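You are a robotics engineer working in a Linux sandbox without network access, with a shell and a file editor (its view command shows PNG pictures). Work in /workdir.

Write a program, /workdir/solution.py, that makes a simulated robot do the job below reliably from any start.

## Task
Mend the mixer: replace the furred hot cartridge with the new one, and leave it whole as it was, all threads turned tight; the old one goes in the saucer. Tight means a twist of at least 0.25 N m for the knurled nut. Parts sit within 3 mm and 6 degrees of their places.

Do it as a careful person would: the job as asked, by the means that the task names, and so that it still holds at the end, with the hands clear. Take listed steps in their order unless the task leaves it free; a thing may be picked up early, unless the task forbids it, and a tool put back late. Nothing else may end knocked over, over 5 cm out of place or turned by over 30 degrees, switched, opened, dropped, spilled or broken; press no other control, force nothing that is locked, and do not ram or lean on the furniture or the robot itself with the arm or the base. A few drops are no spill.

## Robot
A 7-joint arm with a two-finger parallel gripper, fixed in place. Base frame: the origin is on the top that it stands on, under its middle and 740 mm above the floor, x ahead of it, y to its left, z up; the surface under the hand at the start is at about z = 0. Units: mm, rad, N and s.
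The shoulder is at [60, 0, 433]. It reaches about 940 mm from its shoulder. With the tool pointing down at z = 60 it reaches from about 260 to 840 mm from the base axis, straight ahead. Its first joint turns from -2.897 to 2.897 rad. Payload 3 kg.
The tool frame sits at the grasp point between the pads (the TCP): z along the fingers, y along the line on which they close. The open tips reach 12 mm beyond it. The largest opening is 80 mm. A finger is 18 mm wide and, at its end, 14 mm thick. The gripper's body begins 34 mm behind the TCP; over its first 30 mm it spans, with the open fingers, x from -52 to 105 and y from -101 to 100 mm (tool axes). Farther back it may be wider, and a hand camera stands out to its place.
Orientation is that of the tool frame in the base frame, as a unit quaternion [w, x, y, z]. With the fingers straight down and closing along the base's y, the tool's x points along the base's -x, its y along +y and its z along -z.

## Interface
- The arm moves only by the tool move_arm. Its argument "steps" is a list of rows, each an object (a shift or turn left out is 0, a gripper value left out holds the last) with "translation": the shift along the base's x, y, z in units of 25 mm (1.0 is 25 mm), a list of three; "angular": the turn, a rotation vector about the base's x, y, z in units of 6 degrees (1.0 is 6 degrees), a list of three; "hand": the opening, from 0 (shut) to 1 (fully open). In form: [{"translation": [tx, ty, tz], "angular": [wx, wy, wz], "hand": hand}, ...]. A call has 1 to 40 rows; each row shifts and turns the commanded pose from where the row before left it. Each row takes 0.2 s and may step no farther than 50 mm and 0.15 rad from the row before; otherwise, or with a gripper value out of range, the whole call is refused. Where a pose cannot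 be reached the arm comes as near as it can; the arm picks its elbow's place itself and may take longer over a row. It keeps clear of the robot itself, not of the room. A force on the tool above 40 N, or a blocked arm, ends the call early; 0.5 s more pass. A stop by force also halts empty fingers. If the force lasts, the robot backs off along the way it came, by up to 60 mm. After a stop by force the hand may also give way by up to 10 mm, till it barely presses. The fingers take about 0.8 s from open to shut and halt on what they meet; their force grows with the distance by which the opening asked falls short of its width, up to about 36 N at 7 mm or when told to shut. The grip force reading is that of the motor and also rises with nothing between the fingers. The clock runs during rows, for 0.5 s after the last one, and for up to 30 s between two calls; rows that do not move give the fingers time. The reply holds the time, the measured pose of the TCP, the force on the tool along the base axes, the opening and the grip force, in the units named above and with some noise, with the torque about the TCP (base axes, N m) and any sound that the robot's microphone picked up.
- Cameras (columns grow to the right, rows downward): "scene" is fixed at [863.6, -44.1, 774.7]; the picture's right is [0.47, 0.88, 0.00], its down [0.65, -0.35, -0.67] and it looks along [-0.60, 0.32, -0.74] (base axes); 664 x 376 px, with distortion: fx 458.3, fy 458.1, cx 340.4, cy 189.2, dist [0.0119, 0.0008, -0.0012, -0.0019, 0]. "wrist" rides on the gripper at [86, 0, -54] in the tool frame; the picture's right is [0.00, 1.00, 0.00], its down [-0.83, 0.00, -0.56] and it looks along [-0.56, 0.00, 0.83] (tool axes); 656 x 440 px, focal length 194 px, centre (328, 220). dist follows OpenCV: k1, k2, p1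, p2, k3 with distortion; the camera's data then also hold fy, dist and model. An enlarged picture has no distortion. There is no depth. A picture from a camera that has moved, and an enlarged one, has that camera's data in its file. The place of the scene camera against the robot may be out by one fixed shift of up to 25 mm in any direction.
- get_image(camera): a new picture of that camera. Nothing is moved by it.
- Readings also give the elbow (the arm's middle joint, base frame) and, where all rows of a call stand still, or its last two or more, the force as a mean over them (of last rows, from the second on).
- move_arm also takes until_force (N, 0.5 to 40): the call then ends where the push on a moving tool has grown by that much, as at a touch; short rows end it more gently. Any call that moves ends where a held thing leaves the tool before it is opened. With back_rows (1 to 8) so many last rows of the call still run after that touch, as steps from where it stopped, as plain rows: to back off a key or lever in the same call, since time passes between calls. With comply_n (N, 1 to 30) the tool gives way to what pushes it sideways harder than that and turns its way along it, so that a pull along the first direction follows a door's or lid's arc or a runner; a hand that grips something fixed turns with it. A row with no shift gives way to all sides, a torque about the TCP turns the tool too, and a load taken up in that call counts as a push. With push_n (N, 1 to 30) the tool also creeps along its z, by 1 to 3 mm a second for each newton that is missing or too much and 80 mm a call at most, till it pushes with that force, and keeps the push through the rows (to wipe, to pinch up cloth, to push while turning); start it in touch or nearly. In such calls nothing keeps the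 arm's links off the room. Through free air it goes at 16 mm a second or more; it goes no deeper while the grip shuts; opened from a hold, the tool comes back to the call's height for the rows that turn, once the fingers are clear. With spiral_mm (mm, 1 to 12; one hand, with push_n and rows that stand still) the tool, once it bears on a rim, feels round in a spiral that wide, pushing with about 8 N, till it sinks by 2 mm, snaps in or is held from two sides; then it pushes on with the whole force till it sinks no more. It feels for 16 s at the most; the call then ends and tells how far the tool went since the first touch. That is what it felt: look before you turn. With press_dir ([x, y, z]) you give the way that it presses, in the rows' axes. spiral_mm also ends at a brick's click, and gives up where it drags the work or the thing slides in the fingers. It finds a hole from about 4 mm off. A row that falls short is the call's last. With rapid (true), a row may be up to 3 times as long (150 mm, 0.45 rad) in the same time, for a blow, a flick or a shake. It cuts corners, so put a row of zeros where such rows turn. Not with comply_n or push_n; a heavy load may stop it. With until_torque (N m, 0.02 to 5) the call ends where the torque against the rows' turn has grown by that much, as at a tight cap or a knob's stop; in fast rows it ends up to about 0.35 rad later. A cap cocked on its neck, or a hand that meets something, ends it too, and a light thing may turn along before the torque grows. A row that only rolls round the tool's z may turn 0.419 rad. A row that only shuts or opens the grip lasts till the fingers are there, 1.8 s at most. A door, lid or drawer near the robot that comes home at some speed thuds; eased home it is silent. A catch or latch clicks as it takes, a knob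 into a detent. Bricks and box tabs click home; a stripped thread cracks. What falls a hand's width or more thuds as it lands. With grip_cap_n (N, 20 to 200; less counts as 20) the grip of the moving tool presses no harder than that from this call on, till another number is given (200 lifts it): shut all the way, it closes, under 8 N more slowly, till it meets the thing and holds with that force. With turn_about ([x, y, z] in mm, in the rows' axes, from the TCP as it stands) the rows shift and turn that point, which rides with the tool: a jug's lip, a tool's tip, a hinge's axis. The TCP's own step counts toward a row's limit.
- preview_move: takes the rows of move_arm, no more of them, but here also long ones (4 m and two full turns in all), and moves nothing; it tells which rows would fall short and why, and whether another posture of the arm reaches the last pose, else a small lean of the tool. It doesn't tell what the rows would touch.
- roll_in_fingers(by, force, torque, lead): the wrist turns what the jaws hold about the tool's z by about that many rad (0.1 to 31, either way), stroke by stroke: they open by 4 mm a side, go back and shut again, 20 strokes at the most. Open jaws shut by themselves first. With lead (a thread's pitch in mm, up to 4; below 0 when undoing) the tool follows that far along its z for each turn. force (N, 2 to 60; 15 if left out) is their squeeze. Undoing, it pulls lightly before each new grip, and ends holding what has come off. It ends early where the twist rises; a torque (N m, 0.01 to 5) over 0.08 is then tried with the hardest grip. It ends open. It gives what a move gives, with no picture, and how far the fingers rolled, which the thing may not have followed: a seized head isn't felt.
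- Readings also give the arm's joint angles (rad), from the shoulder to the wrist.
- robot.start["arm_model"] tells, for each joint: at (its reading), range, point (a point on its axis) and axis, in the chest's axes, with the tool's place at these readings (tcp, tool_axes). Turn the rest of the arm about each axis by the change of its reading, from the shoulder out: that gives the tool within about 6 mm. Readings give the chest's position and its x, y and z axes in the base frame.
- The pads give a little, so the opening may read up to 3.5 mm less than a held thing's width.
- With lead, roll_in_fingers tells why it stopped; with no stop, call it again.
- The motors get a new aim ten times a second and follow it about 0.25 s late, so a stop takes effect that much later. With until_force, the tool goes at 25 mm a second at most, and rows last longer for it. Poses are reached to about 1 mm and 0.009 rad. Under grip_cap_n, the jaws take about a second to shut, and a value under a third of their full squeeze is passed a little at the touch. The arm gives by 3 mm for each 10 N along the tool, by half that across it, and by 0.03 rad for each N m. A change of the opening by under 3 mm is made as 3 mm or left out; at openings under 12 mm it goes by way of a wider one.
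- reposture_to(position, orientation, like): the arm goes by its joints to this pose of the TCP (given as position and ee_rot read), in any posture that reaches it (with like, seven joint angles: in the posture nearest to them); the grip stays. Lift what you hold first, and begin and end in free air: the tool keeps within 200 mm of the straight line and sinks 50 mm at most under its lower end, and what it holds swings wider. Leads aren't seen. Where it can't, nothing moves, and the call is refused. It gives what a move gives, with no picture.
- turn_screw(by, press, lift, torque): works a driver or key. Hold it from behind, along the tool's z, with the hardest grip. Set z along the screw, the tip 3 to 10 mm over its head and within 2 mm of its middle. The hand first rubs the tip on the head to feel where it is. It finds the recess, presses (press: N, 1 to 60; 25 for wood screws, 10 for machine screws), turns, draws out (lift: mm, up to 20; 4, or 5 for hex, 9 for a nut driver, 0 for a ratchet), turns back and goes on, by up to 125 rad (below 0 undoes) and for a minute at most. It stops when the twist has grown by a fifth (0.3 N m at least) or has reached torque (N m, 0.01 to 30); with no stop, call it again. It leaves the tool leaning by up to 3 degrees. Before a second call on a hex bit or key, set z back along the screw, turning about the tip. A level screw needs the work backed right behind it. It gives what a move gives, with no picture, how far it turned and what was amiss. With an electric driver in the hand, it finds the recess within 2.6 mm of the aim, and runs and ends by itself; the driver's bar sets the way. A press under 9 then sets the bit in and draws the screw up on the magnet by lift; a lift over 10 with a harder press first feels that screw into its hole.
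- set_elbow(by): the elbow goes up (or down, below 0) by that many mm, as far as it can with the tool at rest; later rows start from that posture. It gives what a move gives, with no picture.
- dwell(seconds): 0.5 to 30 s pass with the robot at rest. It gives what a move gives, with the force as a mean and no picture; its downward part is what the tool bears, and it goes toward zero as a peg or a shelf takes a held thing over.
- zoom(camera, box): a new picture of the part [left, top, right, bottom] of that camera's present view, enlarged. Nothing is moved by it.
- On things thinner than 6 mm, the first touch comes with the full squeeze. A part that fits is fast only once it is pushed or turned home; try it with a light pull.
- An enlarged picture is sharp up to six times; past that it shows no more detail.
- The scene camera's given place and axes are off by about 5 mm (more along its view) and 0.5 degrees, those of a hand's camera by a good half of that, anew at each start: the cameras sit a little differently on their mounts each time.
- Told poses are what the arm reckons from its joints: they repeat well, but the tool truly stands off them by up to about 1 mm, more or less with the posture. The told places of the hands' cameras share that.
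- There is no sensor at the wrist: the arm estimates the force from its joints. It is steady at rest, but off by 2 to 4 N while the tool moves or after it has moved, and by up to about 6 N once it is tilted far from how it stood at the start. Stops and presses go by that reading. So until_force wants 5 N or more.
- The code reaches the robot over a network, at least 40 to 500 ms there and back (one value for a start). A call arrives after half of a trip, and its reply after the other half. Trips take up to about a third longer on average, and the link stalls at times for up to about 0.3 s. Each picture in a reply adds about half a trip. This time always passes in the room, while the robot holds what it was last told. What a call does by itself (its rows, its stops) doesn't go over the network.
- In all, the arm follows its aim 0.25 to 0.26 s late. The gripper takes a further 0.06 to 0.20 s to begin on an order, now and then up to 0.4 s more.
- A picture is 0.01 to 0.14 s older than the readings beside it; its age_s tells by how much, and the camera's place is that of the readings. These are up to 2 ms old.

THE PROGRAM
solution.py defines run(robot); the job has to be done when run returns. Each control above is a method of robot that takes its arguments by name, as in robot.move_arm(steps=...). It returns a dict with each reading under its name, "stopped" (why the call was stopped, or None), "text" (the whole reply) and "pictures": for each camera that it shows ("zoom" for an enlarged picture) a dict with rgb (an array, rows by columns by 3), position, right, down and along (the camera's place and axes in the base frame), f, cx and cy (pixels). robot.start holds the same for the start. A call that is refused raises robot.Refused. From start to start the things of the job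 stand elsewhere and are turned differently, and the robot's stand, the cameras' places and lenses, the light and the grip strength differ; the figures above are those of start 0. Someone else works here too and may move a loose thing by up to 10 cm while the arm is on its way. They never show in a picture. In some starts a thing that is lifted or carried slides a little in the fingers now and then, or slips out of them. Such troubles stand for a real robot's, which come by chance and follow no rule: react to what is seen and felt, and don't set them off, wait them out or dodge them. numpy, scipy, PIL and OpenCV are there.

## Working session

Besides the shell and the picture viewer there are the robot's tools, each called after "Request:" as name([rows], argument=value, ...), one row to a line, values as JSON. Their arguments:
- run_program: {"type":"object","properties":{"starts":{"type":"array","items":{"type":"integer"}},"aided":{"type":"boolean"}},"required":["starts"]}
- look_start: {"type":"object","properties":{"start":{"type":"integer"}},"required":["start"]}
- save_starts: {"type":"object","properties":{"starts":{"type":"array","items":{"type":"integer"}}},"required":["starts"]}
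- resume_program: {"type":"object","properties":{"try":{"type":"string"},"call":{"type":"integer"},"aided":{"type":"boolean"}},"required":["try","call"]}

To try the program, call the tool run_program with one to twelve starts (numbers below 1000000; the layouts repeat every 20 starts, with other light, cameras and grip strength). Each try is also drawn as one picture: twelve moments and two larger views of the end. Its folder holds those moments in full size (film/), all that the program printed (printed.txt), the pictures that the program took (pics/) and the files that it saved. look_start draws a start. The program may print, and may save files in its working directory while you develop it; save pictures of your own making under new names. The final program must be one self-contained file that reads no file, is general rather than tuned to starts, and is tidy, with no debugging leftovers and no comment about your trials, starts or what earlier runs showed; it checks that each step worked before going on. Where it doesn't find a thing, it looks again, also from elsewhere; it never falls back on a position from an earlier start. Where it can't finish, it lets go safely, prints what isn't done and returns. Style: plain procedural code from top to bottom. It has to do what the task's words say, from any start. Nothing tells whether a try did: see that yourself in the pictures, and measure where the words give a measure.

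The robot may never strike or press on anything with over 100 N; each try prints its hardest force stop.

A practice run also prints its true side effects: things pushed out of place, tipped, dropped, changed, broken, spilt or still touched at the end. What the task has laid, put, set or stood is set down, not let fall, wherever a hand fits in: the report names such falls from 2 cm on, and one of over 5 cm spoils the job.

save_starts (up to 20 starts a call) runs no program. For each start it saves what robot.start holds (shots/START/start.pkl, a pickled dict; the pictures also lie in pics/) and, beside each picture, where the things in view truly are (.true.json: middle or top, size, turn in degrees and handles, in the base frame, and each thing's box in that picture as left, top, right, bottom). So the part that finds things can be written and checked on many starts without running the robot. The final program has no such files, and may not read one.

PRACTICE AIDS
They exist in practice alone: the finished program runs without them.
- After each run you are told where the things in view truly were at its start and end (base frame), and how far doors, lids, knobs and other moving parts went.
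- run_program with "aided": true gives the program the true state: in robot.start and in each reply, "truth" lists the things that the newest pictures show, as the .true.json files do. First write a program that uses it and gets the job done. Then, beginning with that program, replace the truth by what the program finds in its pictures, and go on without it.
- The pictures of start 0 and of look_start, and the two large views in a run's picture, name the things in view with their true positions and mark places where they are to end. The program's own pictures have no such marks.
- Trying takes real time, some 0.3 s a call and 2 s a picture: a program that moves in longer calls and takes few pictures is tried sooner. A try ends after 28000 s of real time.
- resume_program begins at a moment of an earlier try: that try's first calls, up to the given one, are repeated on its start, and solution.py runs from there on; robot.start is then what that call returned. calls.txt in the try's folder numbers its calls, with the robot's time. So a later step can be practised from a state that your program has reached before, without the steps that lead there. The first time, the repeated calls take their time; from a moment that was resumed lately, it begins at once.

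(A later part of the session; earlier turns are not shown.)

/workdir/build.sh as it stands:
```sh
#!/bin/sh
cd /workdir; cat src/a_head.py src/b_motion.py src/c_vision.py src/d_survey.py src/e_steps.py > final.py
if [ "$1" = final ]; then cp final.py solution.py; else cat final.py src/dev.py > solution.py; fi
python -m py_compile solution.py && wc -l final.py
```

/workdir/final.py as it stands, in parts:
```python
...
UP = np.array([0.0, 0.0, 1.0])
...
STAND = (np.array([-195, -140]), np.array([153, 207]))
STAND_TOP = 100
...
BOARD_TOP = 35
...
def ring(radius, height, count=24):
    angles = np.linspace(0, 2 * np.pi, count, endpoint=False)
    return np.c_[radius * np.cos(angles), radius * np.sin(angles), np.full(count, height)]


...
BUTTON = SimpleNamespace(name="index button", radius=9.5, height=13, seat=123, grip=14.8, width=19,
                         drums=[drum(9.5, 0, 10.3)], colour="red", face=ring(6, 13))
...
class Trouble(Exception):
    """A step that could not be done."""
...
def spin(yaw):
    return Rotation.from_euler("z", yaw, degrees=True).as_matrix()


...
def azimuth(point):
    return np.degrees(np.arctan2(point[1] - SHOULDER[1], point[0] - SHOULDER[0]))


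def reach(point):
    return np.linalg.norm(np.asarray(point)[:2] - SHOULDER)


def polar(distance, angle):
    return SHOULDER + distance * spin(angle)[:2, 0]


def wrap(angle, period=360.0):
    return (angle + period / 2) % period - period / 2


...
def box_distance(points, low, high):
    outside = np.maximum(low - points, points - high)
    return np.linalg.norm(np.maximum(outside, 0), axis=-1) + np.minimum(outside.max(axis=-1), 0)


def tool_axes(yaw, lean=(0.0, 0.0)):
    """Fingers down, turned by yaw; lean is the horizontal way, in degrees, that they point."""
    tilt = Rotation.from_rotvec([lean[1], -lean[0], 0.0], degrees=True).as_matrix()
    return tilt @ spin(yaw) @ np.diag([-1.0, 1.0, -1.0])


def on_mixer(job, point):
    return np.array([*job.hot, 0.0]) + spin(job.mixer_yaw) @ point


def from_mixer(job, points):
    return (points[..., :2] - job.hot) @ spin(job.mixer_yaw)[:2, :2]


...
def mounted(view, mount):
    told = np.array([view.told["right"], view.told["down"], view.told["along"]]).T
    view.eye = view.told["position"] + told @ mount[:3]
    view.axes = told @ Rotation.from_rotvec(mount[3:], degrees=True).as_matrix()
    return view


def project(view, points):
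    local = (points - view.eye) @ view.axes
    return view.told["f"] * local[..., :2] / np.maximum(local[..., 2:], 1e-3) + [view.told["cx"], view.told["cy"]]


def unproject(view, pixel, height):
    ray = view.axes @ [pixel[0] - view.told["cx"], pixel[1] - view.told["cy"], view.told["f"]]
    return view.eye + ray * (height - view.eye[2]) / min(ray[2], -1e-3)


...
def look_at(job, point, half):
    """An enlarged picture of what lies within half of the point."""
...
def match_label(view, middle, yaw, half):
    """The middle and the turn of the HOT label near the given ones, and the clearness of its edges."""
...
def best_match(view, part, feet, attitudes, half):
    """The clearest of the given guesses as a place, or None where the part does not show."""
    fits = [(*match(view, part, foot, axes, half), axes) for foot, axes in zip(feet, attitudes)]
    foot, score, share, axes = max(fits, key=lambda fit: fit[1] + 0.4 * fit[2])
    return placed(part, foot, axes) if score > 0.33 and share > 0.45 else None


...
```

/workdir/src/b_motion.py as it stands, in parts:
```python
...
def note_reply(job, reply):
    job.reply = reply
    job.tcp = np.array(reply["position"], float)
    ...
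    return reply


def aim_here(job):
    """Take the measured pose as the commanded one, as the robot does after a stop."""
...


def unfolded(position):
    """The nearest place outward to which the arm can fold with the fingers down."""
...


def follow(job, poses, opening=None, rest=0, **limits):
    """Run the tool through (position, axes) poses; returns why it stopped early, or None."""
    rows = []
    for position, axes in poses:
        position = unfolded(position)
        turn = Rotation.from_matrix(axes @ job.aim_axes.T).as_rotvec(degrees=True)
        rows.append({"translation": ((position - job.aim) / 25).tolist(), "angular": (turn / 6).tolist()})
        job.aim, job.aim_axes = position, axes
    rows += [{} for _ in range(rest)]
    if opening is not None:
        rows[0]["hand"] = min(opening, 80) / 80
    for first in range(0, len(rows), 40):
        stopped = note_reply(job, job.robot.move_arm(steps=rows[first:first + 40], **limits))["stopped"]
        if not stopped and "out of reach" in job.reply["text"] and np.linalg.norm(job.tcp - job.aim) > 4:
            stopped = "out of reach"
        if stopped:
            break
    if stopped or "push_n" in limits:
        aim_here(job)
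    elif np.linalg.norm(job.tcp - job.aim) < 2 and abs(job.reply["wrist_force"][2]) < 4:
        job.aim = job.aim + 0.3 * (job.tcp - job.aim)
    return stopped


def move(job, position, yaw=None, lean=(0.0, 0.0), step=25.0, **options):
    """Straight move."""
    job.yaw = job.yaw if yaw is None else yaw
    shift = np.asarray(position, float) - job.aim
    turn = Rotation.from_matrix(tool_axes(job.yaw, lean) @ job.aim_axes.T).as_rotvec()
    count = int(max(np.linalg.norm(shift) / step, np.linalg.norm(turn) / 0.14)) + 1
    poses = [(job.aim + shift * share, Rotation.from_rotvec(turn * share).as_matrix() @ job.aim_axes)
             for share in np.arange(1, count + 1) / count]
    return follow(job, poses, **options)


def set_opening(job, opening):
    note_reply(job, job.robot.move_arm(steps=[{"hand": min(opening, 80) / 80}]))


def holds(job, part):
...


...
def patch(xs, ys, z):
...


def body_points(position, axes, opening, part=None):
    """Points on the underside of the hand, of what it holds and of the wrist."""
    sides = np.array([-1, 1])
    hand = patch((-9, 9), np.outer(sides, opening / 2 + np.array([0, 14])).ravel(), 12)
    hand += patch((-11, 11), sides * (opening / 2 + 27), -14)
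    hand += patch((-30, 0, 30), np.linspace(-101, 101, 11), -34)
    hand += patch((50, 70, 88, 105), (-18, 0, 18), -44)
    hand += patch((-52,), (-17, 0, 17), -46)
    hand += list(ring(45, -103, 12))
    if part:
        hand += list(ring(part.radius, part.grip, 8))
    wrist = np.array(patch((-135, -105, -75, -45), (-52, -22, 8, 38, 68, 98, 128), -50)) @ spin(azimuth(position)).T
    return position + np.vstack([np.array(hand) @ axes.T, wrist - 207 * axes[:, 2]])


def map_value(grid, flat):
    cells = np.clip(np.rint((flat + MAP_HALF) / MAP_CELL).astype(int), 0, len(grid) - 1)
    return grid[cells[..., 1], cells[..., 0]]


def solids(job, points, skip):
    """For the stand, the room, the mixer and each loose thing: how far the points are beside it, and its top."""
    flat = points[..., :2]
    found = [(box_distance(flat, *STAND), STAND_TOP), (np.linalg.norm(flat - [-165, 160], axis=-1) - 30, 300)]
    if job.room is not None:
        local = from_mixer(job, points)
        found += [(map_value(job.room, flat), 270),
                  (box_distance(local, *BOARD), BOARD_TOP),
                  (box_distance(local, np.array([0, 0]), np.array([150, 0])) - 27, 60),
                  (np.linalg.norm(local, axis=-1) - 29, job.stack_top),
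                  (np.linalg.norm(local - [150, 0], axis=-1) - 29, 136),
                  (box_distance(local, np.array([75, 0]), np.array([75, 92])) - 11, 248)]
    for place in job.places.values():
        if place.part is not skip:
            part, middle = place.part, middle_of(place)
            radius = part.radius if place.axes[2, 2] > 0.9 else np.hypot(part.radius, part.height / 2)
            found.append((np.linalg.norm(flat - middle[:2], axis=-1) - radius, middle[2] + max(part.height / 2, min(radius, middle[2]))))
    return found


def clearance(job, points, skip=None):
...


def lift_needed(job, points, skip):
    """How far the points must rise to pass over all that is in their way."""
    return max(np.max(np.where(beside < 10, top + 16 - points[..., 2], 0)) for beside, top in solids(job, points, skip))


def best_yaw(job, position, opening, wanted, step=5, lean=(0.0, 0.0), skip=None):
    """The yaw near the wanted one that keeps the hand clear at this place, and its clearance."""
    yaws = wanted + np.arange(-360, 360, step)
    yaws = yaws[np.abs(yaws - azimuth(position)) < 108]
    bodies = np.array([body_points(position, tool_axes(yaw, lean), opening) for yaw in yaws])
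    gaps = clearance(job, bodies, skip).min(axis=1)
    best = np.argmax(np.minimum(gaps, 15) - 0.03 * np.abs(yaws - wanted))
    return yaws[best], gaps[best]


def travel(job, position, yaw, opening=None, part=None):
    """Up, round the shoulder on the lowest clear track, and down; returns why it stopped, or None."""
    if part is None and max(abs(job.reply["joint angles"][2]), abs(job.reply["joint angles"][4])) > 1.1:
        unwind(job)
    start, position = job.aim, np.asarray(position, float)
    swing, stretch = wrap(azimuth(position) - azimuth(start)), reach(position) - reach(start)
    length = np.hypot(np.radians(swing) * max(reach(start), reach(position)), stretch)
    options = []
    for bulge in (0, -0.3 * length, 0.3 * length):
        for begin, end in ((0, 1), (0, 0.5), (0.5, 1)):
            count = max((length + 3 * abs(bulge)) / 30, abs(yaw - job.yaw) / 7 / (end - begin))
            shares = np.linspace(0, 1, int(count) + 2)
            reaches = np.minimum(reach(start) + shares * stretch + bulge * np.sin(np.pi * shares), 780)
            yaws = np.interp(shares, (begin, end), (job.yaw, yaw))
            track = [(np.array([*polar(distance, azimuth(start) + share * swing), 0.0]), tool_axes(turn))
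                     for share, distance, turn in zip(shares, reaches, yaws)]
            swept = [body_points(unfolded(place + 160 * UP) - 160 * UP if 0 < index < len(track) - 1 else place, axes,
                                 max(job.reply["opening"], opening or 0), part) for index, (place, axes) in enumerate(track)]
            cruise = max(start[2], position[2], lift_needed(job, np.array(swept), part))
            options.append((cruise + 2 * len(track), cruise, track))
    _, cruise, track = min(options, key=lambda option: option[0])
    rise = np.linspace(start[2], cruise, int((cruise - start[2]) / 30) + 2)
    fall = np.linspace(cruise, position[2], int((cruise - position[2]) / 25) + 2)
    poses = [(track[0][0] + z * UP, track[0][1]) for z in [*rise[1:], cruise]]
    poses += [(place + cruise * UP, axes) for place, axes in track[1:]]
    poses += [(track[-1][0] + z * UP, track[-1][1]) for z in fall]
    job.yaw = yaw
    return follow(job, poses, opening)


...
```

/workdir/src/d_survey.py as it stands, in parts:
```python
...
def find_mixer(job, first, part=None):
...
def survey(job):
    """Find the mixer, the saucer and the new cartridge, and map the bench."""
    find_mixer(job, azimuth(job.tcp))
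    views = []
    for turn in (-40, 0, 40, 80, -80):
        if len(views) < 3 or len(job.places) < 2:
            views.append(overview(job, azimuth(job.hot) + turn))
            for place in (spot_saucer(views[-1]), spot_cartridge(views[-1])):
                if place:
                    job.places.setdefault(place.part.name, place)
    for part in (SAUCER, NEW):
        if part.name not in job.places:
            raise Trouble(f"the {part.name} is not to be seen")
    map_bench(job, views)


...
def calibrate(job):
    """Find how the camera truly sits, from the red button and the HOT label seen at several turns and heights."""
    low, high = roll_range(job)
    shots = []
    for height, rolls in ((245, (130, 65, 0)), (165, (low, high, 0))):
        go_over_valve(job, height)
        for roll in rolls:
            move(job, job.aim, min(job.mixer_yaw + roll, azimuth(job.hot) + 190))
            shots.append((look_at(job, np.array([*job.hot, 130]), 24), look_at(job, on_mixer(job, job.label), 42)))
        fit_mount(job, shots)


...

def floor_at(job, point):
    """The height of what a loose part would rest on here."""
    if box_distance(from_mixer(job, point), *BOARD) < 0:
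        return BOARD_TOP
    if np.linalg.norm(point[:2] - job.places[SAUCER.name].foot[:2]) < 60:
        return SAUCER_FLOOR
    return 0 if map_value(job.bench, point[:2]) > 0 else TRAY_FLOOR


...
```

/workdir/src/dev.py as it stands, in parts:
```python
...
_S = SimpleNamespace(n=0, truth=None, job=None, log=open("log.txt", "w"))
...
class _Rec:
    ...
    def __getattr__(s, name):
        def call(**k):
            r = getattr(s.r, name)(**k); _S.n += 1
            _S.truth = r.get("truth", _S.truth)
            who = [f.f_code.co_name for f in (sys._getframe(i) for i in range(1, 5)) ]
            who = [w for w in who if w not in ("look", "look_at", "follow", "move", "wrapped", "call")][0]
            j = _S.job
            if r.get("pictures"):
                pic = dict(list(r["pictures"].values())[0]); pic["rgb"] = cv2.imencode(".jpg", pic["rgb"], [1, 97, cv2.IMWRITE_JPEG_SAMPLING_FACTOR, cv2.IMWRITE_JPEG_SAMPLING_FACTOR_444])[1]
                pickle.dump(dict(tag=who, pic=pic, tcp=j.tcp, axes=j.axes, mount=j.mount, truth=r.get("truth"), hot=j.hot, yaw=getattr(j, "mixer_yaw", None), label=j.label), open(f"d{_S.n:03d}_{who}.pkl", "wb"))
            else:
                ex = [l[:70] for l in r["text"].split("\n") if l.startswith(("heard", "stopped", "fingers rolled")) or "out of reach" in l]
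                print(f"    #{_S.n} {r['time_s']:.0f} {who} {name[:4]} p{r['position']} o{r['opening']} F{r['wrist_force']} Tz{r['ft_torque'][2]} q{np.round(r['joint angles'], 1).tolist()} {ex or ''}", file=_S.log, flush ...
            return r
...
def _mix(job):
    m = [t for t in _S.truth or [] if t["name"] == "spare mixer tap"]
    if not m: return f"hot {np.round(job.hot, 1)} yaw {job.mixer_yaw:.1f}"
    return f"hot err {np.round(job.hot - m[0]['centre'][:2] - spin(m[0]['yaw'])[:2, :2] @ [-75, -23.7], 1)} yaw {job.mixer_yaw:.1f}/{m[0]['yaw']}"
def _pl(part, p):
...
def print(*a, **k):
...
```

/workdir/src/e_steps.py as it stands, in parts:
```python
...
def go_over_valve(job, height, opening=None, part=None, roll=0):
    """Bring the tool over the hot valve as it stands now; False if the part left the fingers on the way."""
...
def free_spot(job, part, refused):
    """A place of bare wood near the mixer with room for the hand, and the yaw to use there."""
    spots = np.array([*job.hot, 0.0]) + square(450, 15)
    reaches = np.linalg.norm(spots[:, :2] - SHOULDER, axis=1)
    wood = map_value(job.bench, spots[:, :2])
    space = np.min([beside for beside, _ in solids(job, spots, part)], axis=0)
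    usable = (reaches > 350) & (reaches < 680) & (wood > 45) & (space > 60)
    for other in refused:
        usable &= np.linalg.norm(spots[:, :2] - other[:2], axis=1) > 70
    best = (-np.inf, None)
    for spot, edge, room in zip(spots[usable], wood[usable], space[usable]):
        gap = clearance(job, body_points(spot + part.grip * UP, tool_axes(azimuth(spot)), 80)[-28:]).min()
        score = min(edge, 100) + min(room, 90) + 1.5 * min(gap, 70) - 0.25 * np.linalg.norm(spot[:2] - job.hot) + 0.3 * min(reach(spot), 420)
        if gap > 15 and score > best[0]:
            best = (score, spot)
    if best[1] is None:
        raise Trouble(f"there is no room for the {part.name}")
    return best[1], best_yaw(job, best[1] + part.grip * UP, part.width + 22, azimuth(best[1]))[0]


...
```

View /workdir/runs/020_start7/film.png

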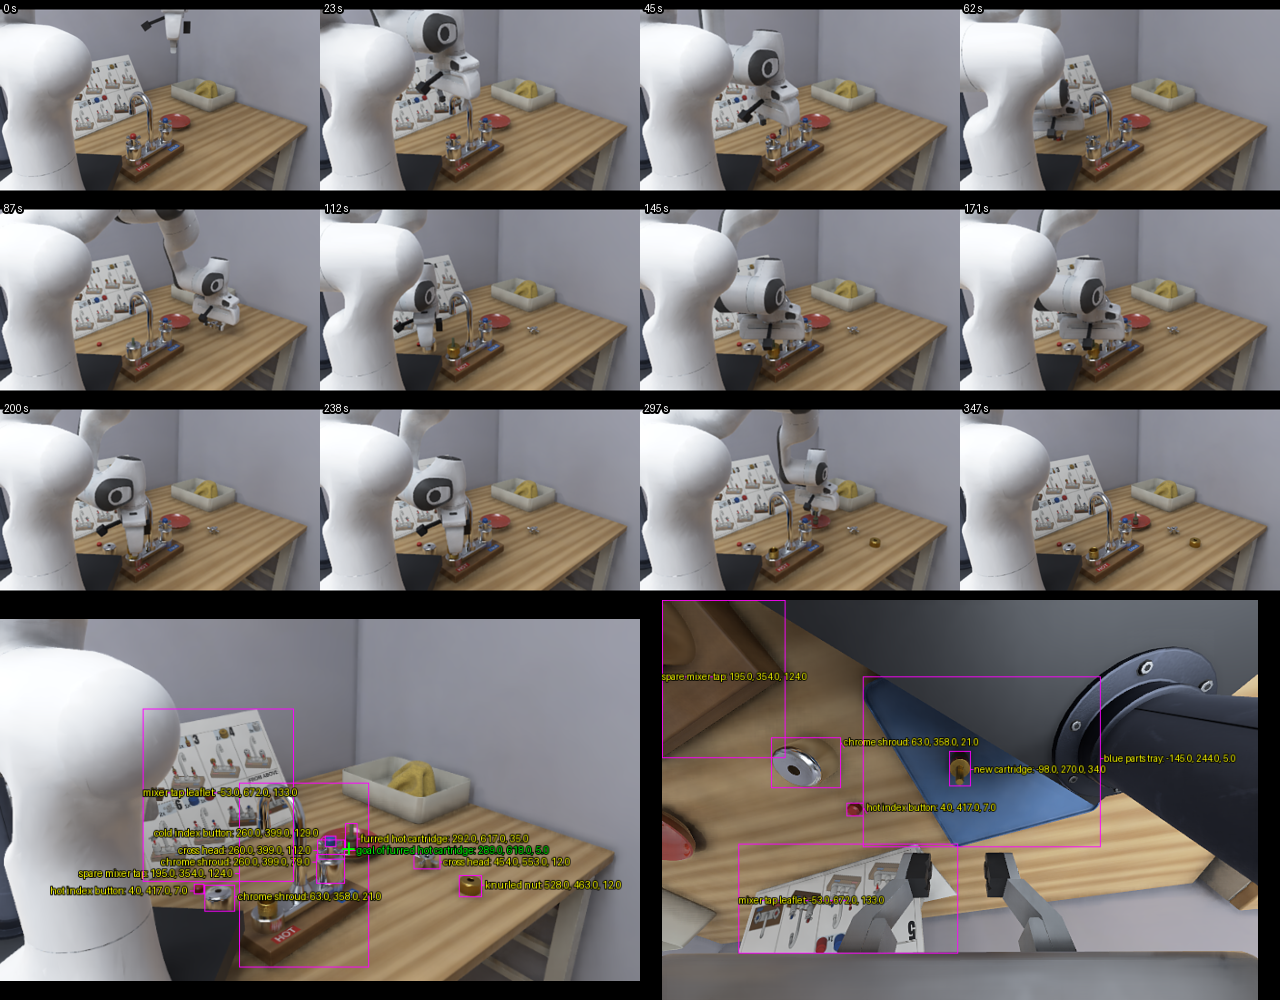

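```bash
cd /workdir && python - <<'E'
p='src/b_motion.py';s=open(p).read()
# rows helper
old=s[s.index("def follow("):s.index("def move(")]
new='''def rows_for(job, poses):
    rows = []
    for (before, before_axes), (position, axes) in zip([(job.aim, job.aim_axes), *poses], poses):
        turn = Rotation.from_matrix(axes @ before_axes.T).as_rotvec(degrees=True)
        rows.append({"translation": ((position - before) / 25).tolist(), "angular": (turn / 6).tolist()})
    return rows


def between(start, end, step):
    """Poses in a straight line from one (position, axes) to another."""
    shift, turn = end[0] - start[0], Rotation.from_matrix(end[1] @ start[1].T).as_rotvec()
    count = int(max(np.linalg.norm(shift) / step, np.linalg.norm(turn) / 0.14)) + 1
    return [(unfolded(start[0] + shift * share), Rotation.from_rotvec(turn * share).as_matrix() @ start[1])
            for share in np.arange(1, count + 1) / count]


def follow(job, poses, opening=None, rest=0, **limits):
    """Run the tool through (position, axes) poses; returns why it stopped early, or None."""
    rows = rows_for(job, poses) + [{} for _ in range(rest)]
    if poses:
        job.aim, job.aim_axes = poses[-1]
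    if opening is not None:
        rows[0]["hand"] = min(opening, 80) / 80
    for first in range(0, len(rows), 40):
        stopped = note_reply(job, job.robot.move_arm(steps=rows[first:first + 40], **limits))["stopped"]
        reached = poses[min(first + 39, len(poses) - 1)][0] if poses else job.tcp
        if not stopped and "out of reach" in job.reply["text"] and np.linalg.norm(job.tcp - reached) > 4:
            stopped = "out of reach"
        if stopped:
            break
    if stopped or "push_n" in limits:
        aim_here(job)
    elif np.linalg.norm(job.tcp - job.aim) < 2 and abs(job.reply["wrist_force"][2]) < 4:
        job.aim = job.aim + 0.3 * (job.tcp - job.aim)
    return stopped


'''
s=s.replace(old,new)
old=s[s.index("    shift = np.asarray(position, float) - job.aim"):s.index("def set_opening")]
s=s.replace(old,'''    end = (np.asarray(position, float), tool_axes(job.yaw, lean))
    return follow(job, between((job.aim, job.aim_axes), end, step), **options)


''')
old=s[s.index("def body_points"):s.index("def map_value")]
new='''def hand_points(position, axes, opening, part=None):
    """Points on the underside of the hand and of what it holds."""
    sides = np.array([-1, 1])
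    points = patch((-9, 9), np.outer(sides, opening / 2 + np.array([0, 14])).ravel(), 12)
    points += patch((-11, 11), sides * (opening / 2 + 27), -14)
    points += patch((-30, 0, 30), np.linspace(-101, 101, 11), -34)
    points += patch((50, 70, 88, 105), (-18, 0, 18), -44)
    points += patch((-52,), (-17, 0, 17), -46)
    points += list(ring(45, -103, 12))
    if part:
        points += list(ring(part.radius, part.grip, 8))
    return position + np.array(points) @ axes.T


def wrist_points(position):
    """Points on the underside of the wrist, which bulges out to the arm's left."""
    return position + np.array(patch((-135, -105, -75, -45), (-52, -22, 8, 38, 68, 98, 128), 157)) @ spin(azimuth(position)).T


'''
s=s.replace(old,new)
s=s.replace("found = [(box_distance(flat, *STAND), STAND_TOP), (np.linalg.norm(flat - [-165, 160], axis=-1) - 30, 300)]","found = [(box_distance(flat, *STAND), STAND_TOP)]")
s=s.replace('''def lift_needed(job, points, skip):
    """How far the points must rise to pass over all that is in their way."""
    return max(np.max(np.where(beside < 10, top + 16 - points[..., 2], 0)) for beside, top in solids(job, points, skip))
''','''def lift_needed(job, bodies, skip):
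    """How far each set of points must rise to pass over all that is in its way."""
    return np.max([np.where(beside < 10, top + 16 - bodies[..., 2], 0) for beside, top in solids(job, bodies, skip)], axis=(0, 2))
''')
s=s.replace("bodies = np.array([body_points(position,","bodies = np.array([hand_points(position,")
old=s[s.index("def travel("):]
new='''def tracks(job, position, yaw, opening, part):
    """Ways to a pose, round the shoulder and as low as is clear; the handiest first."""
    start = job.aim
    swing, stretch = wrap(azimuth(position) - azimuth(start)), reach(position) - reach(start)
    length = np.hypot(np.radians(swing) * max(reach(start), reach(position)), stretch)
    options = []
    for bulge in (0, -0.3 * length, 0.3 * length):
        for begin, end in ((0, 1), (0, 0.5), (0.5, 1)):
            count = max((length + 3 * abs(bulge)) / 30, abs(yaw - job.yaw) / 7 / (end - begin))
            shares = np.linspace(0, 1, int(count) + 2)
            reaches = reach(start) + shares * stretch + bulge * np.sin(np.pi * shares)
            reaches[1:-1] = np.clip(reaches[1:-1], min(reach(position), reach(start), 330), 760)
            places = [np.array([*polar(distance, azimuth(start) + share * swing), 0.0]) for share, distance in zip(shares, reaches)]
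            turns = [tool_axes(turn) for turn in np.interp(shares, (begin, end), (job.yaw, yaw))]
            bodies = np.array([np.vstack([hand_points(place, axes, opening, part), wrist_points(place)]) for place, axes in zip(places, turns)])
            needed = np.maximum(lift_needed(job, bodies, part), (55 + (part.grip if part else 12)) * (length > 30))
            needed = np.r_[start[2], np.maximum(needed[:-1], needed[1:]), position[2]]
            heights = np.minimum(np.maximum.accumulate(needed), np.maximum.accumulate(needed[::-1])[::-1])
            corners = [(place + z * UP, axes) for place, axes, z in zip(places, turns, np.maximum(heights[:-1], heights[1:]))]
            options.append((heights.max() + 0.5 * heights.mean() + 3 * len(corners), [*corners, (position, turns[-1])]))
    return [corners for _, corners in sorted(options, key=lambda option: option[0])]


def in_reach(job, corners):
    corners = [(unfolded(position), axes) for position, axes in corners]
    if len(corners) > 40:
        corners = [corners[index] for index in np.linspace(0, len(corners) - 1, 40).astype(int)]
    return "would fall short" not in job.robot.preview_move(steps=rows_for(job, corners))


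def travel(job, position, yaw, opening=None, part=None):
    """Go to a pose clear of all that is known; returns why it stopped early, or None."""
    position = np.asarray(position, float)
    if part is None and abs(job.reply["joint angles"][2]) > 1.2 and np.linalg.norm(position[:2] - job.aim[:2]) > 120:
        unwind(job)
    return go_round(job, position, yaw, opening, part)


def go_round(job, position, yaw, opening=None, part=None):
    options = tracks(job, position, yaw, max(job.reply["opening"], opening or 0), part)
    corners = next((corners for corners in options if in_reach(job, corners)), options[0])
    poses = [pose for start, end in zip([(job.aim, job.aim_axes), *corners], corners) for pose in between(start, end, 33)]
    job.yaw = yaw
    return follow(job, poses, opening)


def unwind(job):
    """High in free air, bring the elbow back over the line from the shoulder to the hand."""
    facing = np.clip(azimuth(job.aim), -80, 80)
    if go_round(job, np.array([*polar(450, facing), 440]), facing):
        return
    try:
        note_reply(job, job.robot.reposture_to(position=job.reply["position"], orientation=job.reply["ee_rot"],
                                               like=[np.radians(facing), -0.2, 0.0, 2.3, 0.0, 1.0, 0.0]))
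        aim_here(job)
    except job.robot.Refused as refusal:
        print("The elbow stays where it is:", refusal)
'''
s=s.replace(old,new)
open(p,'w').write(s)

p='src/e_steps.py';s=open(p).read()
s=s.replace("gap = clearance(job, body_points(spot + part.grip * UP, tool_axes(azimuth(spot)), 80)[-28:]).min()","gap = clearance(job, wrist_points(spot + part.grip * UP)).min()")
open(p,'w').write(s)

p='src/d_survey.py';s=open(p).read()
s=s.replace('''    find_mixer(job, azimuth(job.tcp))
''','''    move(job, [*job.aim[:2], max(job.aim[2], 400)])
    find_mixer(job, azimuth(job.tcp))
''')
old=s[s.index("    shots = []\n"):s.index("def floor_at")]
new='''    rounds = []
    for height, rolls in ((245, (130, 85, 40, 0)), (165, (low, high, 0))):
        go_over_valve(job, height)
        rounds.append([])
        for roll in rolls:
            move(job, job.aim, min(job.mixer_yaw + roll, azimuth(job.hot) + 190))
            rounds[-1].append((look_at(job, np.array([*job.hot, 130]), 24), look_at(job, on_mixer(job, job.label), 42)))
        for half in (12, 6):
            fit_mount(job, rounds, half)


def fit_mount(job, rounds, half):
    """Shift and turn the camera so that each mark is seen at one place throughout a round of pictures."""
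    buttons, labels, yaws = [], [], []
    for shots in rounds:
        fits = [(view, best_match(mounted(view, job.mount), BUTTON, [np.array([*job.hot, BUTTON.seat])], [np.eye(3)], half)) for view, _ in shots]
        buttons.append([(view, project(view, fit.foot + 10 * UP), BUTTON.seat + 10) for view, fit in fits if fit])
        fits = [(view, *match_label(mounted(view, job.mount), on_mixer(job, job.label), job.mixer_yaw, half)) for _, view in shots]
        labels.append([(view, project(view, middle), BOARD_TOP) for view, middle, _, score in fits if score > 0.5])
        yaws += [yaw for _, _, yaw, score in fits if score > 0.5]
    if min(len(sights) for sights in buttons + labels) < 2:
        raise Trouble("the hot valve is not to be seen clearly")

    def spots(mount, sights):
        return np.array([unproject(mounted(view, mount), pixel, height)[:2] for view, pixel, height in sights])

    def misfit(mount):
        found = [spots(mount, sights) for sights in buttons + labels]
        return np.r_[np.concatenate([(group - group.mean(axis=0)).ravel() for group in found]) / 0.2, mount[:3] / 2.5, mount[3:] / 0.25]
    job.mount = least_squares(misfit, job.mount, loss="soft_l1").x
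    job.hot, job.mixer_yaw = spots(job.mount, buttons[-1]).mean(axis=0), np.median(yaws)
    job.label = np.array([*from_mixer(job, spots(job.mount, labels[-1]).mean(axis=0)), BOARD_TOP])


'''
s=s.replace(old,new)
open(p,'w').write(s)

p='src/dev.py';s=open(p).read()
s=s.replace('''            else:
                ex =''','''            elif name == "preview_move":
                if "would fall short" in r: print(f"    #{_S.n} preview {str(r['would fall short'])[:150]}", file=_S.log, flush=True)
            else:
                ex =''')
s=s.replace('''"wrapped", "call")][0]''','''"wrapped", "call", "go_round", "travel")][0]''').replace("range(1, 5))","range(1, 7))")
s=s.replace('''    return f"hot err {np.round(job.hot - m[0]['centre'][:2] - spin(m[0]['yaw'])[:2, :2] @ [-75, -23.7], 1)} yaw''','''    c = [t["centre"][:2] for t in _S.truth if "centre" in t and np.linalg.norm(job.hot - t["centre"][:2]) < 8 and t["centre"][2] < 100]
    return f"hot err {np.round(job.hot - (np.mean(c, 0) if c else m[0]['centre'][:2] + spin(m[0]['yaw'])[:2, :2] @ [-75, -23.7]), 1)} yaw''')
open(p,'w').write(s)
E
./build.sh; cat > tmp/lg.sh <<'E'
#!/bin/sh
# lg.sh run : compact log
grep -v "^    #" /workdir/runs/$1/log.txt | grep -v "match index.*123\. \]" | sed -E 's/ +/ /g; s/\. / /g; s/index |cross |knurled | cartridge//g' | cut -c1-${2:-130}
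E
chmod +x tmp/lg.sh
```

```text
1013 final.py
```

Request:
run_program(starts=[7], aided=true)

```text
start 7: the program ran to its end; ended at 588 s after 346 calls; force stops 0; side effects: none; picture: runs/021_start7/film.png
truly, at the start (base frame, mm): spare mixer tap middle [196.0, 355.0, 124.0], turned 52.0 degrees; chrome shroud middle [169.0, 282.0, 79.0], turned 52.0 degrees; cross head middle [169.0, 282.0, 112.0], turned 52.0 degrees; chrome shroud middle [261.0, 400.0, 79.0], turned 52.0 degrees; cross head middle [261.0, 400.0, 112.0], turned 52.0 degrees; hot index button middle [169.0, 282.0, 129.0], turned 52.0 degrees; cold index button middle [261.0, 400.0, 129.0], turned 52.0 degrees; mixer scrap top [289.0, 618.0, 5.0], turned 21.0 degrees; saucer middle [289.0, 618.0, 12.0], turned 21.0 degrees
truly, at the end (base frame, mm): spare mixer tap middle [194.0, 352.0, 124.0], turned 52.0 degrees; chrome shroud middle [167.0, 279.0, 79.0], turned 47.0 degrees; cross head middle [166.0, 279.0, 112.0], turned 51.0 degrees; chrome shroud middle [258.0, 396.0, 79.0], turned 52.0 degrees; cross head middle [258.0, 396.0, 112.0], turned 52.0 degrees; hot index button middle [167.0, 278.0, 129.0], turned 70.0 degrees; cold index button middle [259.0, 397.0, 129.0], turned 52.0 degrees; furred hot cartridge middle [291.0, 612.0, 35.0], turned 75.0 degrees; mixer scrap top [289.0, 618.0, 5.0], turned 21.0 degrees; blue parts tray middle [-145.0, 244.0, 5.0], turned 51.0 degrees
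```

```bash
cd /workdir && tmp/lg.sh 021_start7 | grep -v Done; grep -h "preview\|out of reach\|blocked\|heard\|rolled" runs/021_start7/log.txt | cut -c1-190 | head -20
```

```text
7 track True 0.66 hot err [ 2.3 -1 ] yaw 52.0/52.0
10 match saucer [291.3 611.4 0 ] yaw -0 up 1.0 (0.68, 0.86)
14 match saucer [292.6 621.5 0 ] yaw -0 up 1.0 (0.72, 0.92)
16 match saucer [292.5 623.2 0 ] yaw -0 up 1.0 (0.69, 0.92)
16 survey ['saucer [291.3 611.4 0 ] yaw -0 up 1.0', 'new [-94 269.6 4 ] yaw 120 up 1.0 true [-98.0, 270.0, 34.0] yaw 51.0 tilt 0']
21 track True 0.71 hot err [ 2.1 -0.8] yaw 52.0/52.0
32 mount [ 1.18 -1.24 1.19 -0.1 0.1 0.05] label [ -0 -40.8 35 ] hot err [ 0.1 -0.2] yaw 52.3/52.0
32 mount [ 1.21 -1.14 1.06 -0.09 0.09 0.04] label [ -0.1 -40.9 35 ] hot err [ 0.1 -0.1] yaw 52.3/52.0
36 track True 0.7 hot err [-0.5 -0.1] yaw 52.0/52.0
43 mount [ 1.05 -1.08 0.02 -0.13 0.13 0.06] label [ -0.6 -41 35 ] hot err [-0 0.3] yaw 52.1/52.0
43 match button [169 282 123.] yaw -0 up 1.0 true [168.0, 283.0, 129.0] yaw 52.0 tilt 0 (0.6, 1.0)
43 mount [ 1.09 -1.08 0.1 -0.13 0.12 0.05] label [ -0.6 -41 35 ] hot err [-0.1 0.3] yaw 52.1/52.0
47 track True 0.69 hot err [-0.1 0.4] yaw 51.7/52.0
53 spot button [ 3 418 0.] 98
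59 depth button 0.25 true [0.3 0 1 ] tilt 0
69 track True 0.72 hot err [-0.3 0.7] yaw 51.4/51.0
77 spot head [453 554 0.] 55
83 depth head 4.25 true [-0.7 -0.5 4.5] tilt 0
93 track True 0.72 hot err [-0.2 0.3] yaw 51.4/51.0
102 spot shroud [ 62 359 0.] 15
106 depth shroud -0.25 true [ 0.8 0.4 -0.2] tilt 0
114 track True 0.74 hot err [-0.4 0.6] yaw 51.4/51.0
248 undone 1120.0
251 spot nut [528 464 0.] 45
259 depth nut -0.25 true [ 1.6 0.8 -0.7] tilt 0
270 track True 0.75 hot err [-0.6 1 ] yaw 51.7/52.0
284 depth old -0.75 true [ 0.2 -0.2 -0.3] tilt 0
284 match saucer [289.3 616.7 0 ] yaw -0 up 1.0 true [289.0, 618.0, 12.0] yaw 21.0 tilt 0 (0.59, 0.88)
299 match new [-97.4 271.3 4 ] yaw 120 up 1.0 true [-98.0, 270.0, 34.0] yaw 51.0 tilt 0 (0.61, 0.79)
308 track True 0.74 hot err [-0.1 1 ] yaw 51.7/52.0
309 depth new 0.25 true [ 2 0 -0.] tilt 0
317 track True 0.75 hot err [0.5 1.2] yaw 51.7/52.0
318 match new [166.5 282.2 62 ] yaw 52 up 1.0 true [166.0, 281.0, 92.0] yaw -3.0 tilt 0 (0.59, 1.0)
325 match nut [526.6 462.6 0 ] yaw 45 up 1.0 true [527.0, 463.0, 12.0] yaw 18.0 tilt 0 (0.72, 1.0)
338 track True 0.75 hot err [1.1 0.7] yaw 51.7/52.0
339 depth nut 0.25 true [-1 0.2 0.6] tilt 0
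502 track True 0.74 hot err [0.2 0.9] yaw 52.3/52.0
503 match nut [166.3 278.8 69 ] yaw 52 up 1.0 true [167.0, 278.0, 81.0] yaw 45.0 tilt 0 (0.61, 1.0)
508 match shroud [ 61.7 359.8 0 ] yaw 90 up 1.0 true [61.0, 359.0, 21.0] yaw 14.0 tilt 0 (0.6, 1.0)
516 track True 0.75 hot err [0.3 1 ] yaw 52.0/52.0
517 depth shroud 0.25 true [0.5 0.2 0.4] tilt 0
527 track True 0.72 hot err [0.2 0.8] yaw 52.0/52.0
528 match shroud [166.6 279.4 58 ] yaw 52 up 1.0 true [167.0, 279.0, 79.0] yaw 47.0 tilt 0 (0.6, 0.88)
534 match head [452.6 554.2 0 ] yaw 50 up 1.0 true [453.0, 554.0, 12.0] yaw 54.0 tilt 0 (0.4, 0.96)
534 match head [452.5 554.2 0 ] yaw 56 up 1.0 true [453.0, 554.0, 12.0] yaw 54.0 tilt 0 (0.48, 0.93)
546 track True 0.73 hot err [-0.2 1 ] yaw 52.0/52.0
547 depth head 0.5 true [0.4 0.5 0.5] tilt 0
554 track True 0.71 hot err [-0.4 0.2] yaw 52.3/52.0
555 match head [166.3 279.2 100 ] yaw 52 up 1.0 true [166.0, 279.0, 112.0] yaw 51.0 tilt 0 (0.48, 1.0)
562 match button [ 3.4 418.3 0 ] yaw 98 up 1.0 true [3.0, 417.0, 7.0] yaw 117.0 tilt 0 (0.68, 1.0)
573 track True 0.72 hot err [-0.3 0 ] yaw 52.0/52.0
574 depth button -0.25 true [0.7 0.6 0.4] tilt 0
580 track True 0.71 hot err [-0.3 0.5] yaw 51.7/52.0
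    #51 51 set_opening move p[167.7, 283.9, 138.2] o17.7 F[1.2, 0.2, -0.6] Tz0.05 q[1.2, 0.2, -0.0, 3.0, -0.2, -0.0, 0.5] ['heard: pop']
    #277 497 tighten roll p[166.6, 281.1, 90.1] o60.3 F[0.4, 0.2, -0.8] Tz0.0 q[1.3, 0.4, -0.2, 2.9, -0.4, -0.2, -0.0] ['fingers rolled: 0.017', 'stopped: the twist at the wrist rose to the 
    #337 576 put_on move p[167.2, 278.8, 137.2] o17.4 F[2.7, 0.4, -1.7] Tz0.21 q[0.6, 0.2, 0.4, 2.9, -1.1, 0.1, 1.1] ['heard: snap', 'stopped in row 4: the force on the tool changed by as mu
```

Request:
run_program(starts=[21,22,23,24,25,26,28,29], aided=true)

```text
start 21: the program ran to its end; ended at 589 s after 346 calls; force stops 0; side effects: none; picture: runs/022_start21/film.png
truly, at the start (base frame, mm): spare mixer tap middle [236.0, 476.0, 124.0], turned 76.0 degrees; chrome shroud middle [240.0, 398.0, 79.0], turned 76.0 degrees; cross head middle [240.0, 398.0, 112.0], turned 76.0 degrees; chrome shroud middle [278.0, 543.0, 79.0], turned 76.0 degrees; cross head middle [278.0, 543.0, 112.0], turned 76.0 degrees; hot index button middle [240.0, 398.0, 129.0], turned 76.0 degrees; cold index button middle [278.0, 543.0, 129.0], turned 76.0 degrees; mixer scrap top [394.0, 737.0, 5.0], turned 79.0 degrees
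truly, at the end (base frame, mm): spare mixer tap middle [233.0, 476.0, 124.0], turned 74.0 degrees; chrome shroud middle [235.0, 398.0, 79.0], turned 73.0 degrees; cross head middle [235.0, 397.0, 112.0], turned 74.0 degrees; chrome shroud middle [277.0, 541.0, 79.0], turned 74.0 degrees; cross head middle [277.0, 541.0, 112.0], turned 74.0 degrees; hot index button middle [235.0, 397.0, 129.0], turned 75.0 degrees; cold index button middle [277.0, 541.0, 129.0], turned 74.0 degrees; furred hot cartridge middle [381.0, 714.0, 35.0], turned 65.0 degrees; mixer scrap top [394.0, 737.0, 5.0], turned 79.0 degrees; blue parts tray middle [-81.0, 334.0, 5.0], turned 48.0 degrees

start 22: the program ran to its end; ended at 559 s after 348 calls; force stops 0; side effects: none; picture: runs/022_start22/film.png
truly, at the start (base frame, mm): spare mixer tap middle [507.0, 197.0, 124.0], turned -29.0 degrees; new cartridge middle [229.0, 246.0, 34.0], turned 3.0 degrees; chrome shroud middle [430.0, 213.0, 79.0], turned -29.0 degrees; cross head middle [430.0, 213.0, 112.0], turned -29.0 degrees; chrome shroud middle [561.0, 139.0, 79.0], turned -29.0 degrees; cross head middle [561.0, 139.0, 112.0], turned -29.0 degrees; hot index button middle [430.0, 213.0, 129.0], turned -29.0 degrees; cold index button middle [561.0, 139.0, 129.0], turned -29.0 degrees; mixer scrap top [767.0, 264.0, 5.0], turned -1.0 degrees
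truly, at the end (base frame, mm): spare mixer tap middle [508.0, 197.0, 124.0], turned -29.0 degrees; chrome shroud middle [430.0, 214.0, 79.0], turned -23.0 degrees; cross head middle [431.0, 214.0, 112.0], turned -28.0 degrees; chrome shroud middle [561.0, 140.0, 79.0], turned -29.0 degrees; cross head middle [561.0, 140.0, 112.0], turned -29.0 degrees; hot index button middle [430.0, 213.0, 129.0], turned -54.0 degrees; cold index button middle [561.0, 140.0, 129.0], turned -29.0 degrees; furred hot cartridge middle [763.0, 260.0, 35.0], turned 20.0 degrees; mixer scrap top [767.0, 264.0, 5.0], turned -1.0 degrees; blue parts tray middle [178.0, 263.0, 5.0], turned 3.0 degrees; mixer tap leaflet middle [489.0, 550.0, 133.0], turned -2.0 degrees; saucer middle [767.0, 264.0, 12.0], turned -1.0 degrees

start 23: the program ran to its end; ended at 620 s after 366 calls; force stops 0; side effects: none; picture: runs/022_start23/film.png
truly, at the start (base frame, mm): spare mixer tap middle [521.0, 330.0, 124.0], turned -8.0 degrees; new cartridge middle [253.0, 243.0, 34.0], turned -8.0 degrees; chrome shroud middle [443.0, 317.0, 79.0], turned -8.0 degrees; cross head middle [443.0, 317.0, 112.0], turned -8.0 degrees; chrome shroud middle [592.0, 296.0, 79.0], turned -8.0 degrees; cross head middle [592.0, 296.0, 112.0], turned -8.0 degrees; hot index button middle [443.0, 317.0, 129.0], turned -8.0 degrees; cold index button middle [592.0, 296.0, 129.0], turned -8.0 degrees; mixer scrap top [796.0, 353.0, 5.0], turned 10.0 degrees
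truly, at the end (base frame, mm): spare mixer tap middle [521.0, 330.0, 124.0], turned -8.0 degrees; chrome shroud middle [443.0, 319.0, 79.0], turned -9.0 degrees; cross head middle [443.0, 318.0, 112.0], turned -7.0 degrees; chrome shroud middle [591.0, 296.0, 79.0], turned -8.0 degrees; cross head middle [591.0, 296.0, 112.0], turned -8.0 degrees; hot index button middle [443.0, 317.0, 129.0], turned -8.0 degrees; cold index button middle [591.0, 296.0, 129.0], turned -8.0 degrees; furred hot cartridge middle [775.0, 346.0, 35.0], turned 26.0 degrees; mixer scrap top [796.0, 353.0, 5.0], turned 10.0 degrees; mixer tap leaflet middle [461.0, 545.0, 133.0], turned 1.0 degrees; blue parts tray middle [206.0, 269.0, 5.0], turned -8.0 degrees
SLIP cross head [524. 125.  69.] call 320
SEARCH cross head [550.1 111.7   0. ] yaw 18 up 1.0 true [549.0, 110.0, 12.0] yaw 17.0 tilt 0

start 24: the program ran to its end; ended at 37 s after 121 calls; force stops 0; side effects: none; picture: runs/022_start24/film.png
truly, at the start (base frame, mm): spare mixer tap middle [88.0, 565.0, 124.0], turned 81.0 degrees; new cartridge middle [-85.0, 336.0, 34.0], turned 39.0 degrees; chrome shroud middle [100.0, 487.0, 79.0], turned 81.0 degrees; cross head middle [100.0, 487.0, 112.0], turned 81.0 degrees; chrome shroud middle [124.0, 635.0, 79.0], turned 81.0 degrees; cross head middle [124.0, 635.0, 112.0], turned 81.0 degrees; hot index button middle [100.0, 487.0, 129.0], turned 81.0 degrees; cold index button middle [124.0, 635.0, 129.0], turned 81.0 degrees; mixer scrap top [263.0, 791.0, 5.0], turned 20.0 degrees; blue parts tray middle [-136.0, 321.0, 5.0], turned 39.0 degrees
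truly, at the end (base frame, mm): spare mixer tap middle [88.0, 565.0, 124.0], turned 81.0 degrees; new cartridge middle [-85.0, 336.0, 34.0], turned 39.0 degrees; chrome shroud middle [100.0, 487.0, 79.0], turned 81.0 degrees; cross head middle [100.0, 487.0, 112.0], turned 81.0 degrees; chrome shroud middle [124.0, 635.0, 79.0], turned 81.0 degrees; cross head middle [124.0, 635.0, 112.0], turned 81.0 degrees; hot index button middle [100.0, 487.0, 129.0], turned 81.0 degrees; cold index button middle [124.0, 635.0, 129.0], turned 81.0 degrees; mixer scrap top [263.0, 791.0, 5.0], turned 20.0 degrees; blue parts tray middle [-136.0, 321.0, 5.0], turned 39.0 degrees; mixer tap leaflet middle [-138.0, 719.0, 133.0], turned 42.0 degrees
Stopped: the way to the hot valve is blocked. Not done: locate the hot valve; take off the index button; take off the cross head; take off the shroud; unscrew the knurled nut; put the old cartridge in the saucer; fit the new cartridge; screw the knurled nut tight; fit the shroud; fit the cross head; fit the index button; press the index button home.

start 25: the program ran to its end; ended at 615 s after 360 calls; force stops 0; side effects: none; picture: runs/022_start25/film.png
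truly, at the start (base frame, mm): spare mixer tap middle [473.0, 341.0, 124.0], turned -15.0 degrees; chrome shroud middle [394.0, 337.0, 79.0], turned -15.0 degrees; cross head middle [394.0, 337.0, 112.0], turned -15.0 degrees; chrome shroud middle [539.0, 298.0, 79.0], turned -15.0 degrees; cross head middle [539.0, 298.0, 112.0], turned -15.0 degrees; hot index button middle [394.0, 337.0, 129.0], turned -15.0 degrees; cold index button middle [539.0, 298.0, 129.0], turned -15.0 degrees; mixer scrap top [749.0, 281.0, 5.0], turned 36.0 degrees; saucer middle [749.0, 281.0, 12.0], turned 36.0 degrees
truly, at the end (base frame, mm): spare mixer tap middle [472.0, 341.0, 124.0], turned -15.0 degrees; chrome shroud middle [395.0, 337.0, 79.0], turned -15.0 degrees; cross head middle [394.0, 337.0, 112.0], turned -14.0 degrees; chrome shroud middle [539.0, 298.0, 79.0], turned -15.0 degrees; cross head middle [539.0, 298.0, 112.0], turned -15.0 degrees; hot index button middle [394.0, 336.0, 129.0], turned -15.0 degrees; cold index button middle [539.0, 298.0, 129.0], turned -15.0 degrees; furred hot cartridge middle [751.0, 282.0, 35.0], turned 22.0 degrees; mixer scrap top [749.0, 281.0, 5.0], turned 36.0 degrees; mixer tap leaflet middle [411.0, 583.0, 133.0], turned 2.0 degrees; blue parts tray middle [144.0, 311.0, 5.0], turned -10.0 degrees

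start 26: the program ran to its end; ended at 551 s after 352 calls; force stops 0; side effects: none; picture: runs/022_start26/film.png
truly, at the start (base frame, mm): spare mixer tap middle [549.0, 132.0, 124.0], turned 9.0 degrees; new cartridge middle [252.0, 258.0, 34.0], turned 2.0 degrees; chrome shroud middle [478.0, 97.0, 79.0], turned 9.0 degrees; cross head middle [478.0, 97.0, 112.0], turned 9.0 degrees; chrome shroud middle [627.0, 120.0, 79.0], turned 9.0 degrees; cross head middle [627.0, 120.0, 112.0], turned 9.0 degrees; hot index button middle [478.0, 97.0, 129.0], turned 9.0 degrees; cold index button middle [627.0, 120.0, 129.0], turned 9.0 degrees; mixer scrap top [779.0, 232.0, 5.0], turned -9.0 degrees; blue parts tray middle [201.0, 276.0, 5.0], turned 2.0 degrees; mixer tap leaflet middle [584.0, 536.0, 133.0], turned 5.0 degrees
truly, at the end (base frame, mm): spare mixer tap middle [548.0, 132.0, 124.0], turned 9.0 degrees; chrome shroud middle [479.0, 97.0, 79.0], turned 8.0 degrees; cross head middle [478.0, 97.0, 112.0], turned 7.0 degrees; chrome shroud middle [626.0, 119.0, 79.0], turned 9.0 degrees; cross head middle [626.0, 119.0, 112.0], turned 9.0 degrees; hot index button middle [478.0, 97.0, 129.0], turned 9.0 degrees; furred hot cartridge middle [773.0, 228.0, 35.0], turned 18.0 degrees; mixer scrap top [779.0, 232.0, 5.0], turned -9.0 degrees; saucer middle [779.0, 232.0, 12.0], turned -9.0 degrees; blue parts tray middle [201.0, 276.0, 5.0], turned 2.0 degrees

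start 28: the program ran to its end; ended at 657 s after 369 calls; force stops 0; side effects: none; picture: runs/022_start28/film.png
truly, at the start (base frame, mm): spare mixer tap middle [586.0, 196.0, 124.0], turned -27.0 degrees; new cartridge middle [281.0, 315.0, 34.0], turned 10.0 degrees; chrome shroud middle [508.0, 208.0, 79.0], turned -27.0 degrees; cross head middle [508.0, 208.0, 112.0], turned -27.0 degrees; chrome shroud middle [643.0, 141.0, 79.0], turned -27.0 degrees; cross head middle [643.0, 141.0, 112.0], turned -27.0 degrees; hot index button middle [508.0, 208.0, 129.0], turned -27.0 degrees; cold index button middle [643.0, 141.0, 129.0], turned -27.0 degrees; mixer scrap top [843.0, 350.0, 5.0], turned 26.0 degrees; blue parts tray middle [228.0, 326.0, 5.0], turned 10.0 degrees
truly, at the end (base frame, mm): spare mixer tap middle [586.0, 196.0, 124.0], turned -27.0 degrees; chrome shroud middle [509.0, 208.0, 79.0], turned -27.0 degrees; cross head middle [508.0, 209.0, 112.0], turned -25.0 degrees; chrome shroud middle [642.0, 141.0, 79.0], turned -27.0 degrees; cross head middle [642.0, 141.0, 112.0], turned -27.0 degrees; hot index button middle [508.0, 208.0, 129.0], turned 4.0 degrees; cold index button middle [642.0, 141.0, 129.0], turned -27.0 degrees; furred hot cartridge middle [821.0, 340.0, 35.0], turned 25.0 degrees; mixer scrap top [843.0, 350.0, 5.0], turned 26.0 degrees; blue parts tray middle [228.0, 326.0, 5.0], turned 10.0 degrees; mixer tap leaflet middle [503.0, 604.0, 133.0], turned 0.0 degrees
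SLIP new cartridge [304. 312. 111.] call 197
SEARCH new cartridge [281.4 315.8   0. ] yaw 55 up 1.0 true [281.0, 315.0, 34.0] yaw 19.0 tilt 0

start 29: the program ran to its end; ended at 399 s after 217 calls; force stops 0; side effects: none; picture: runs/022_start29/film.png
truly, at the start (base frame, mm): spare mixer tap middle [404.0, 139.0, 124.0], turned -38.0 degrees; new cartridge middle [144.0, 251.0, 34.0], turned 5.0 degrees; chrome shroud middle [330.0, 166.0, 79.0], turned -38.0 degrees; cross head middle [330.0, 166.0, 112.0], turned -38.0 degrees; chrome shroud middle [448.0, 74.0, 79.0], turned -38.0 degrees; cross head middle [448.0, 74.0, 112.0], turned -38.0 degrees; hot index button middle [330.0, 166.0, 129.0], turned -38.0 degrees; cold index button middle [448.0, 74.0, 129.0], turned -38.0 degrees; mixer scrap top [708.0, 293.0, 5.0], turned -17.0 degrees; mixer tap leaflet middle [278.0, 543.0, 133.0], turned -5.0 degrees; blue parts tray middle [92.0, 267.0, 5.0], turned 5.0 degrees
truly, at the end (base frame, mm): spare mixer tap middle [404.0, 139.0, 124.0], turned -38.0 degrees; new cartridge middle [144.0, 251.0, 34.0], turned 5.0 degrees; chrome shroud middle [691.0, 137.0, 21.0], turned 7.0 degrees; cross head middle [302.0, 346.0, 12.0], turned 55.0 degrees; chrome shroud middle [448.0, 74.0, 79.0], turned -38.0 degrees; cross head middle [448.0, 74.0, 112.0], turned -38.0 degrees; hot index button middle [392.0, 300.0, 7.0], turned 87.0 degrees; cold index button middle [448.0, 74.0, 129.0], turned -38.0 degrees; furred hot cartridge middle [711.0, 298.0, 35.0], turned 24.0 degrees; mixer scrap top [708.0, 293.0, 5.0], turned -17.0 degrees; blue parts tray middle [92.0, 267.0, 5.0], turned 5.0 degrees; mixer tap leaflet middle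 [278.0, 543.0, 133.0], turned -5.0 degrees
SEARCH new cartridge [144.3 252.8   0. ] yaw 71 up 1.0 true [144.0, 251.0, 34.0] yaw 5.0 tilt 0
SEARCH new cartridge [144.4 252.4   0. ] yaw 71 up 1.0 true [144.0, 251.0, 34.0] yaw 5.0 tilt 0
SEARCH new cartridge [144.4 252.7   0. ] yaw 71 up 1.0 true [144.0, 251.0, 34.0] yaw 5.0 tilt 0
SEARCH new cartridge [144.4 252.7   0. ] yaw 71 up 1.0 true [144.0, 251.0, 34.0] yaw 5.0 tilt 0
SEARCH new cartridge [144.4 252.6   0. ] yaw 71 up 1.0 true [144.0, 251.0, 34.0] yaw 5.0 tilt 0
SEARCH new cartridge [144.4 252.6   0. ] yaw 71 up 1.0 true [144.0, 251.0, 34.0] yaw 5.0 tilt 0
Stopped: the new cartridge cannot be picked up. Not done: fit the new cartridge; screw the knurled nut tight; fit the shroud; fit the cross head; fit the index button; press the index button home.
```

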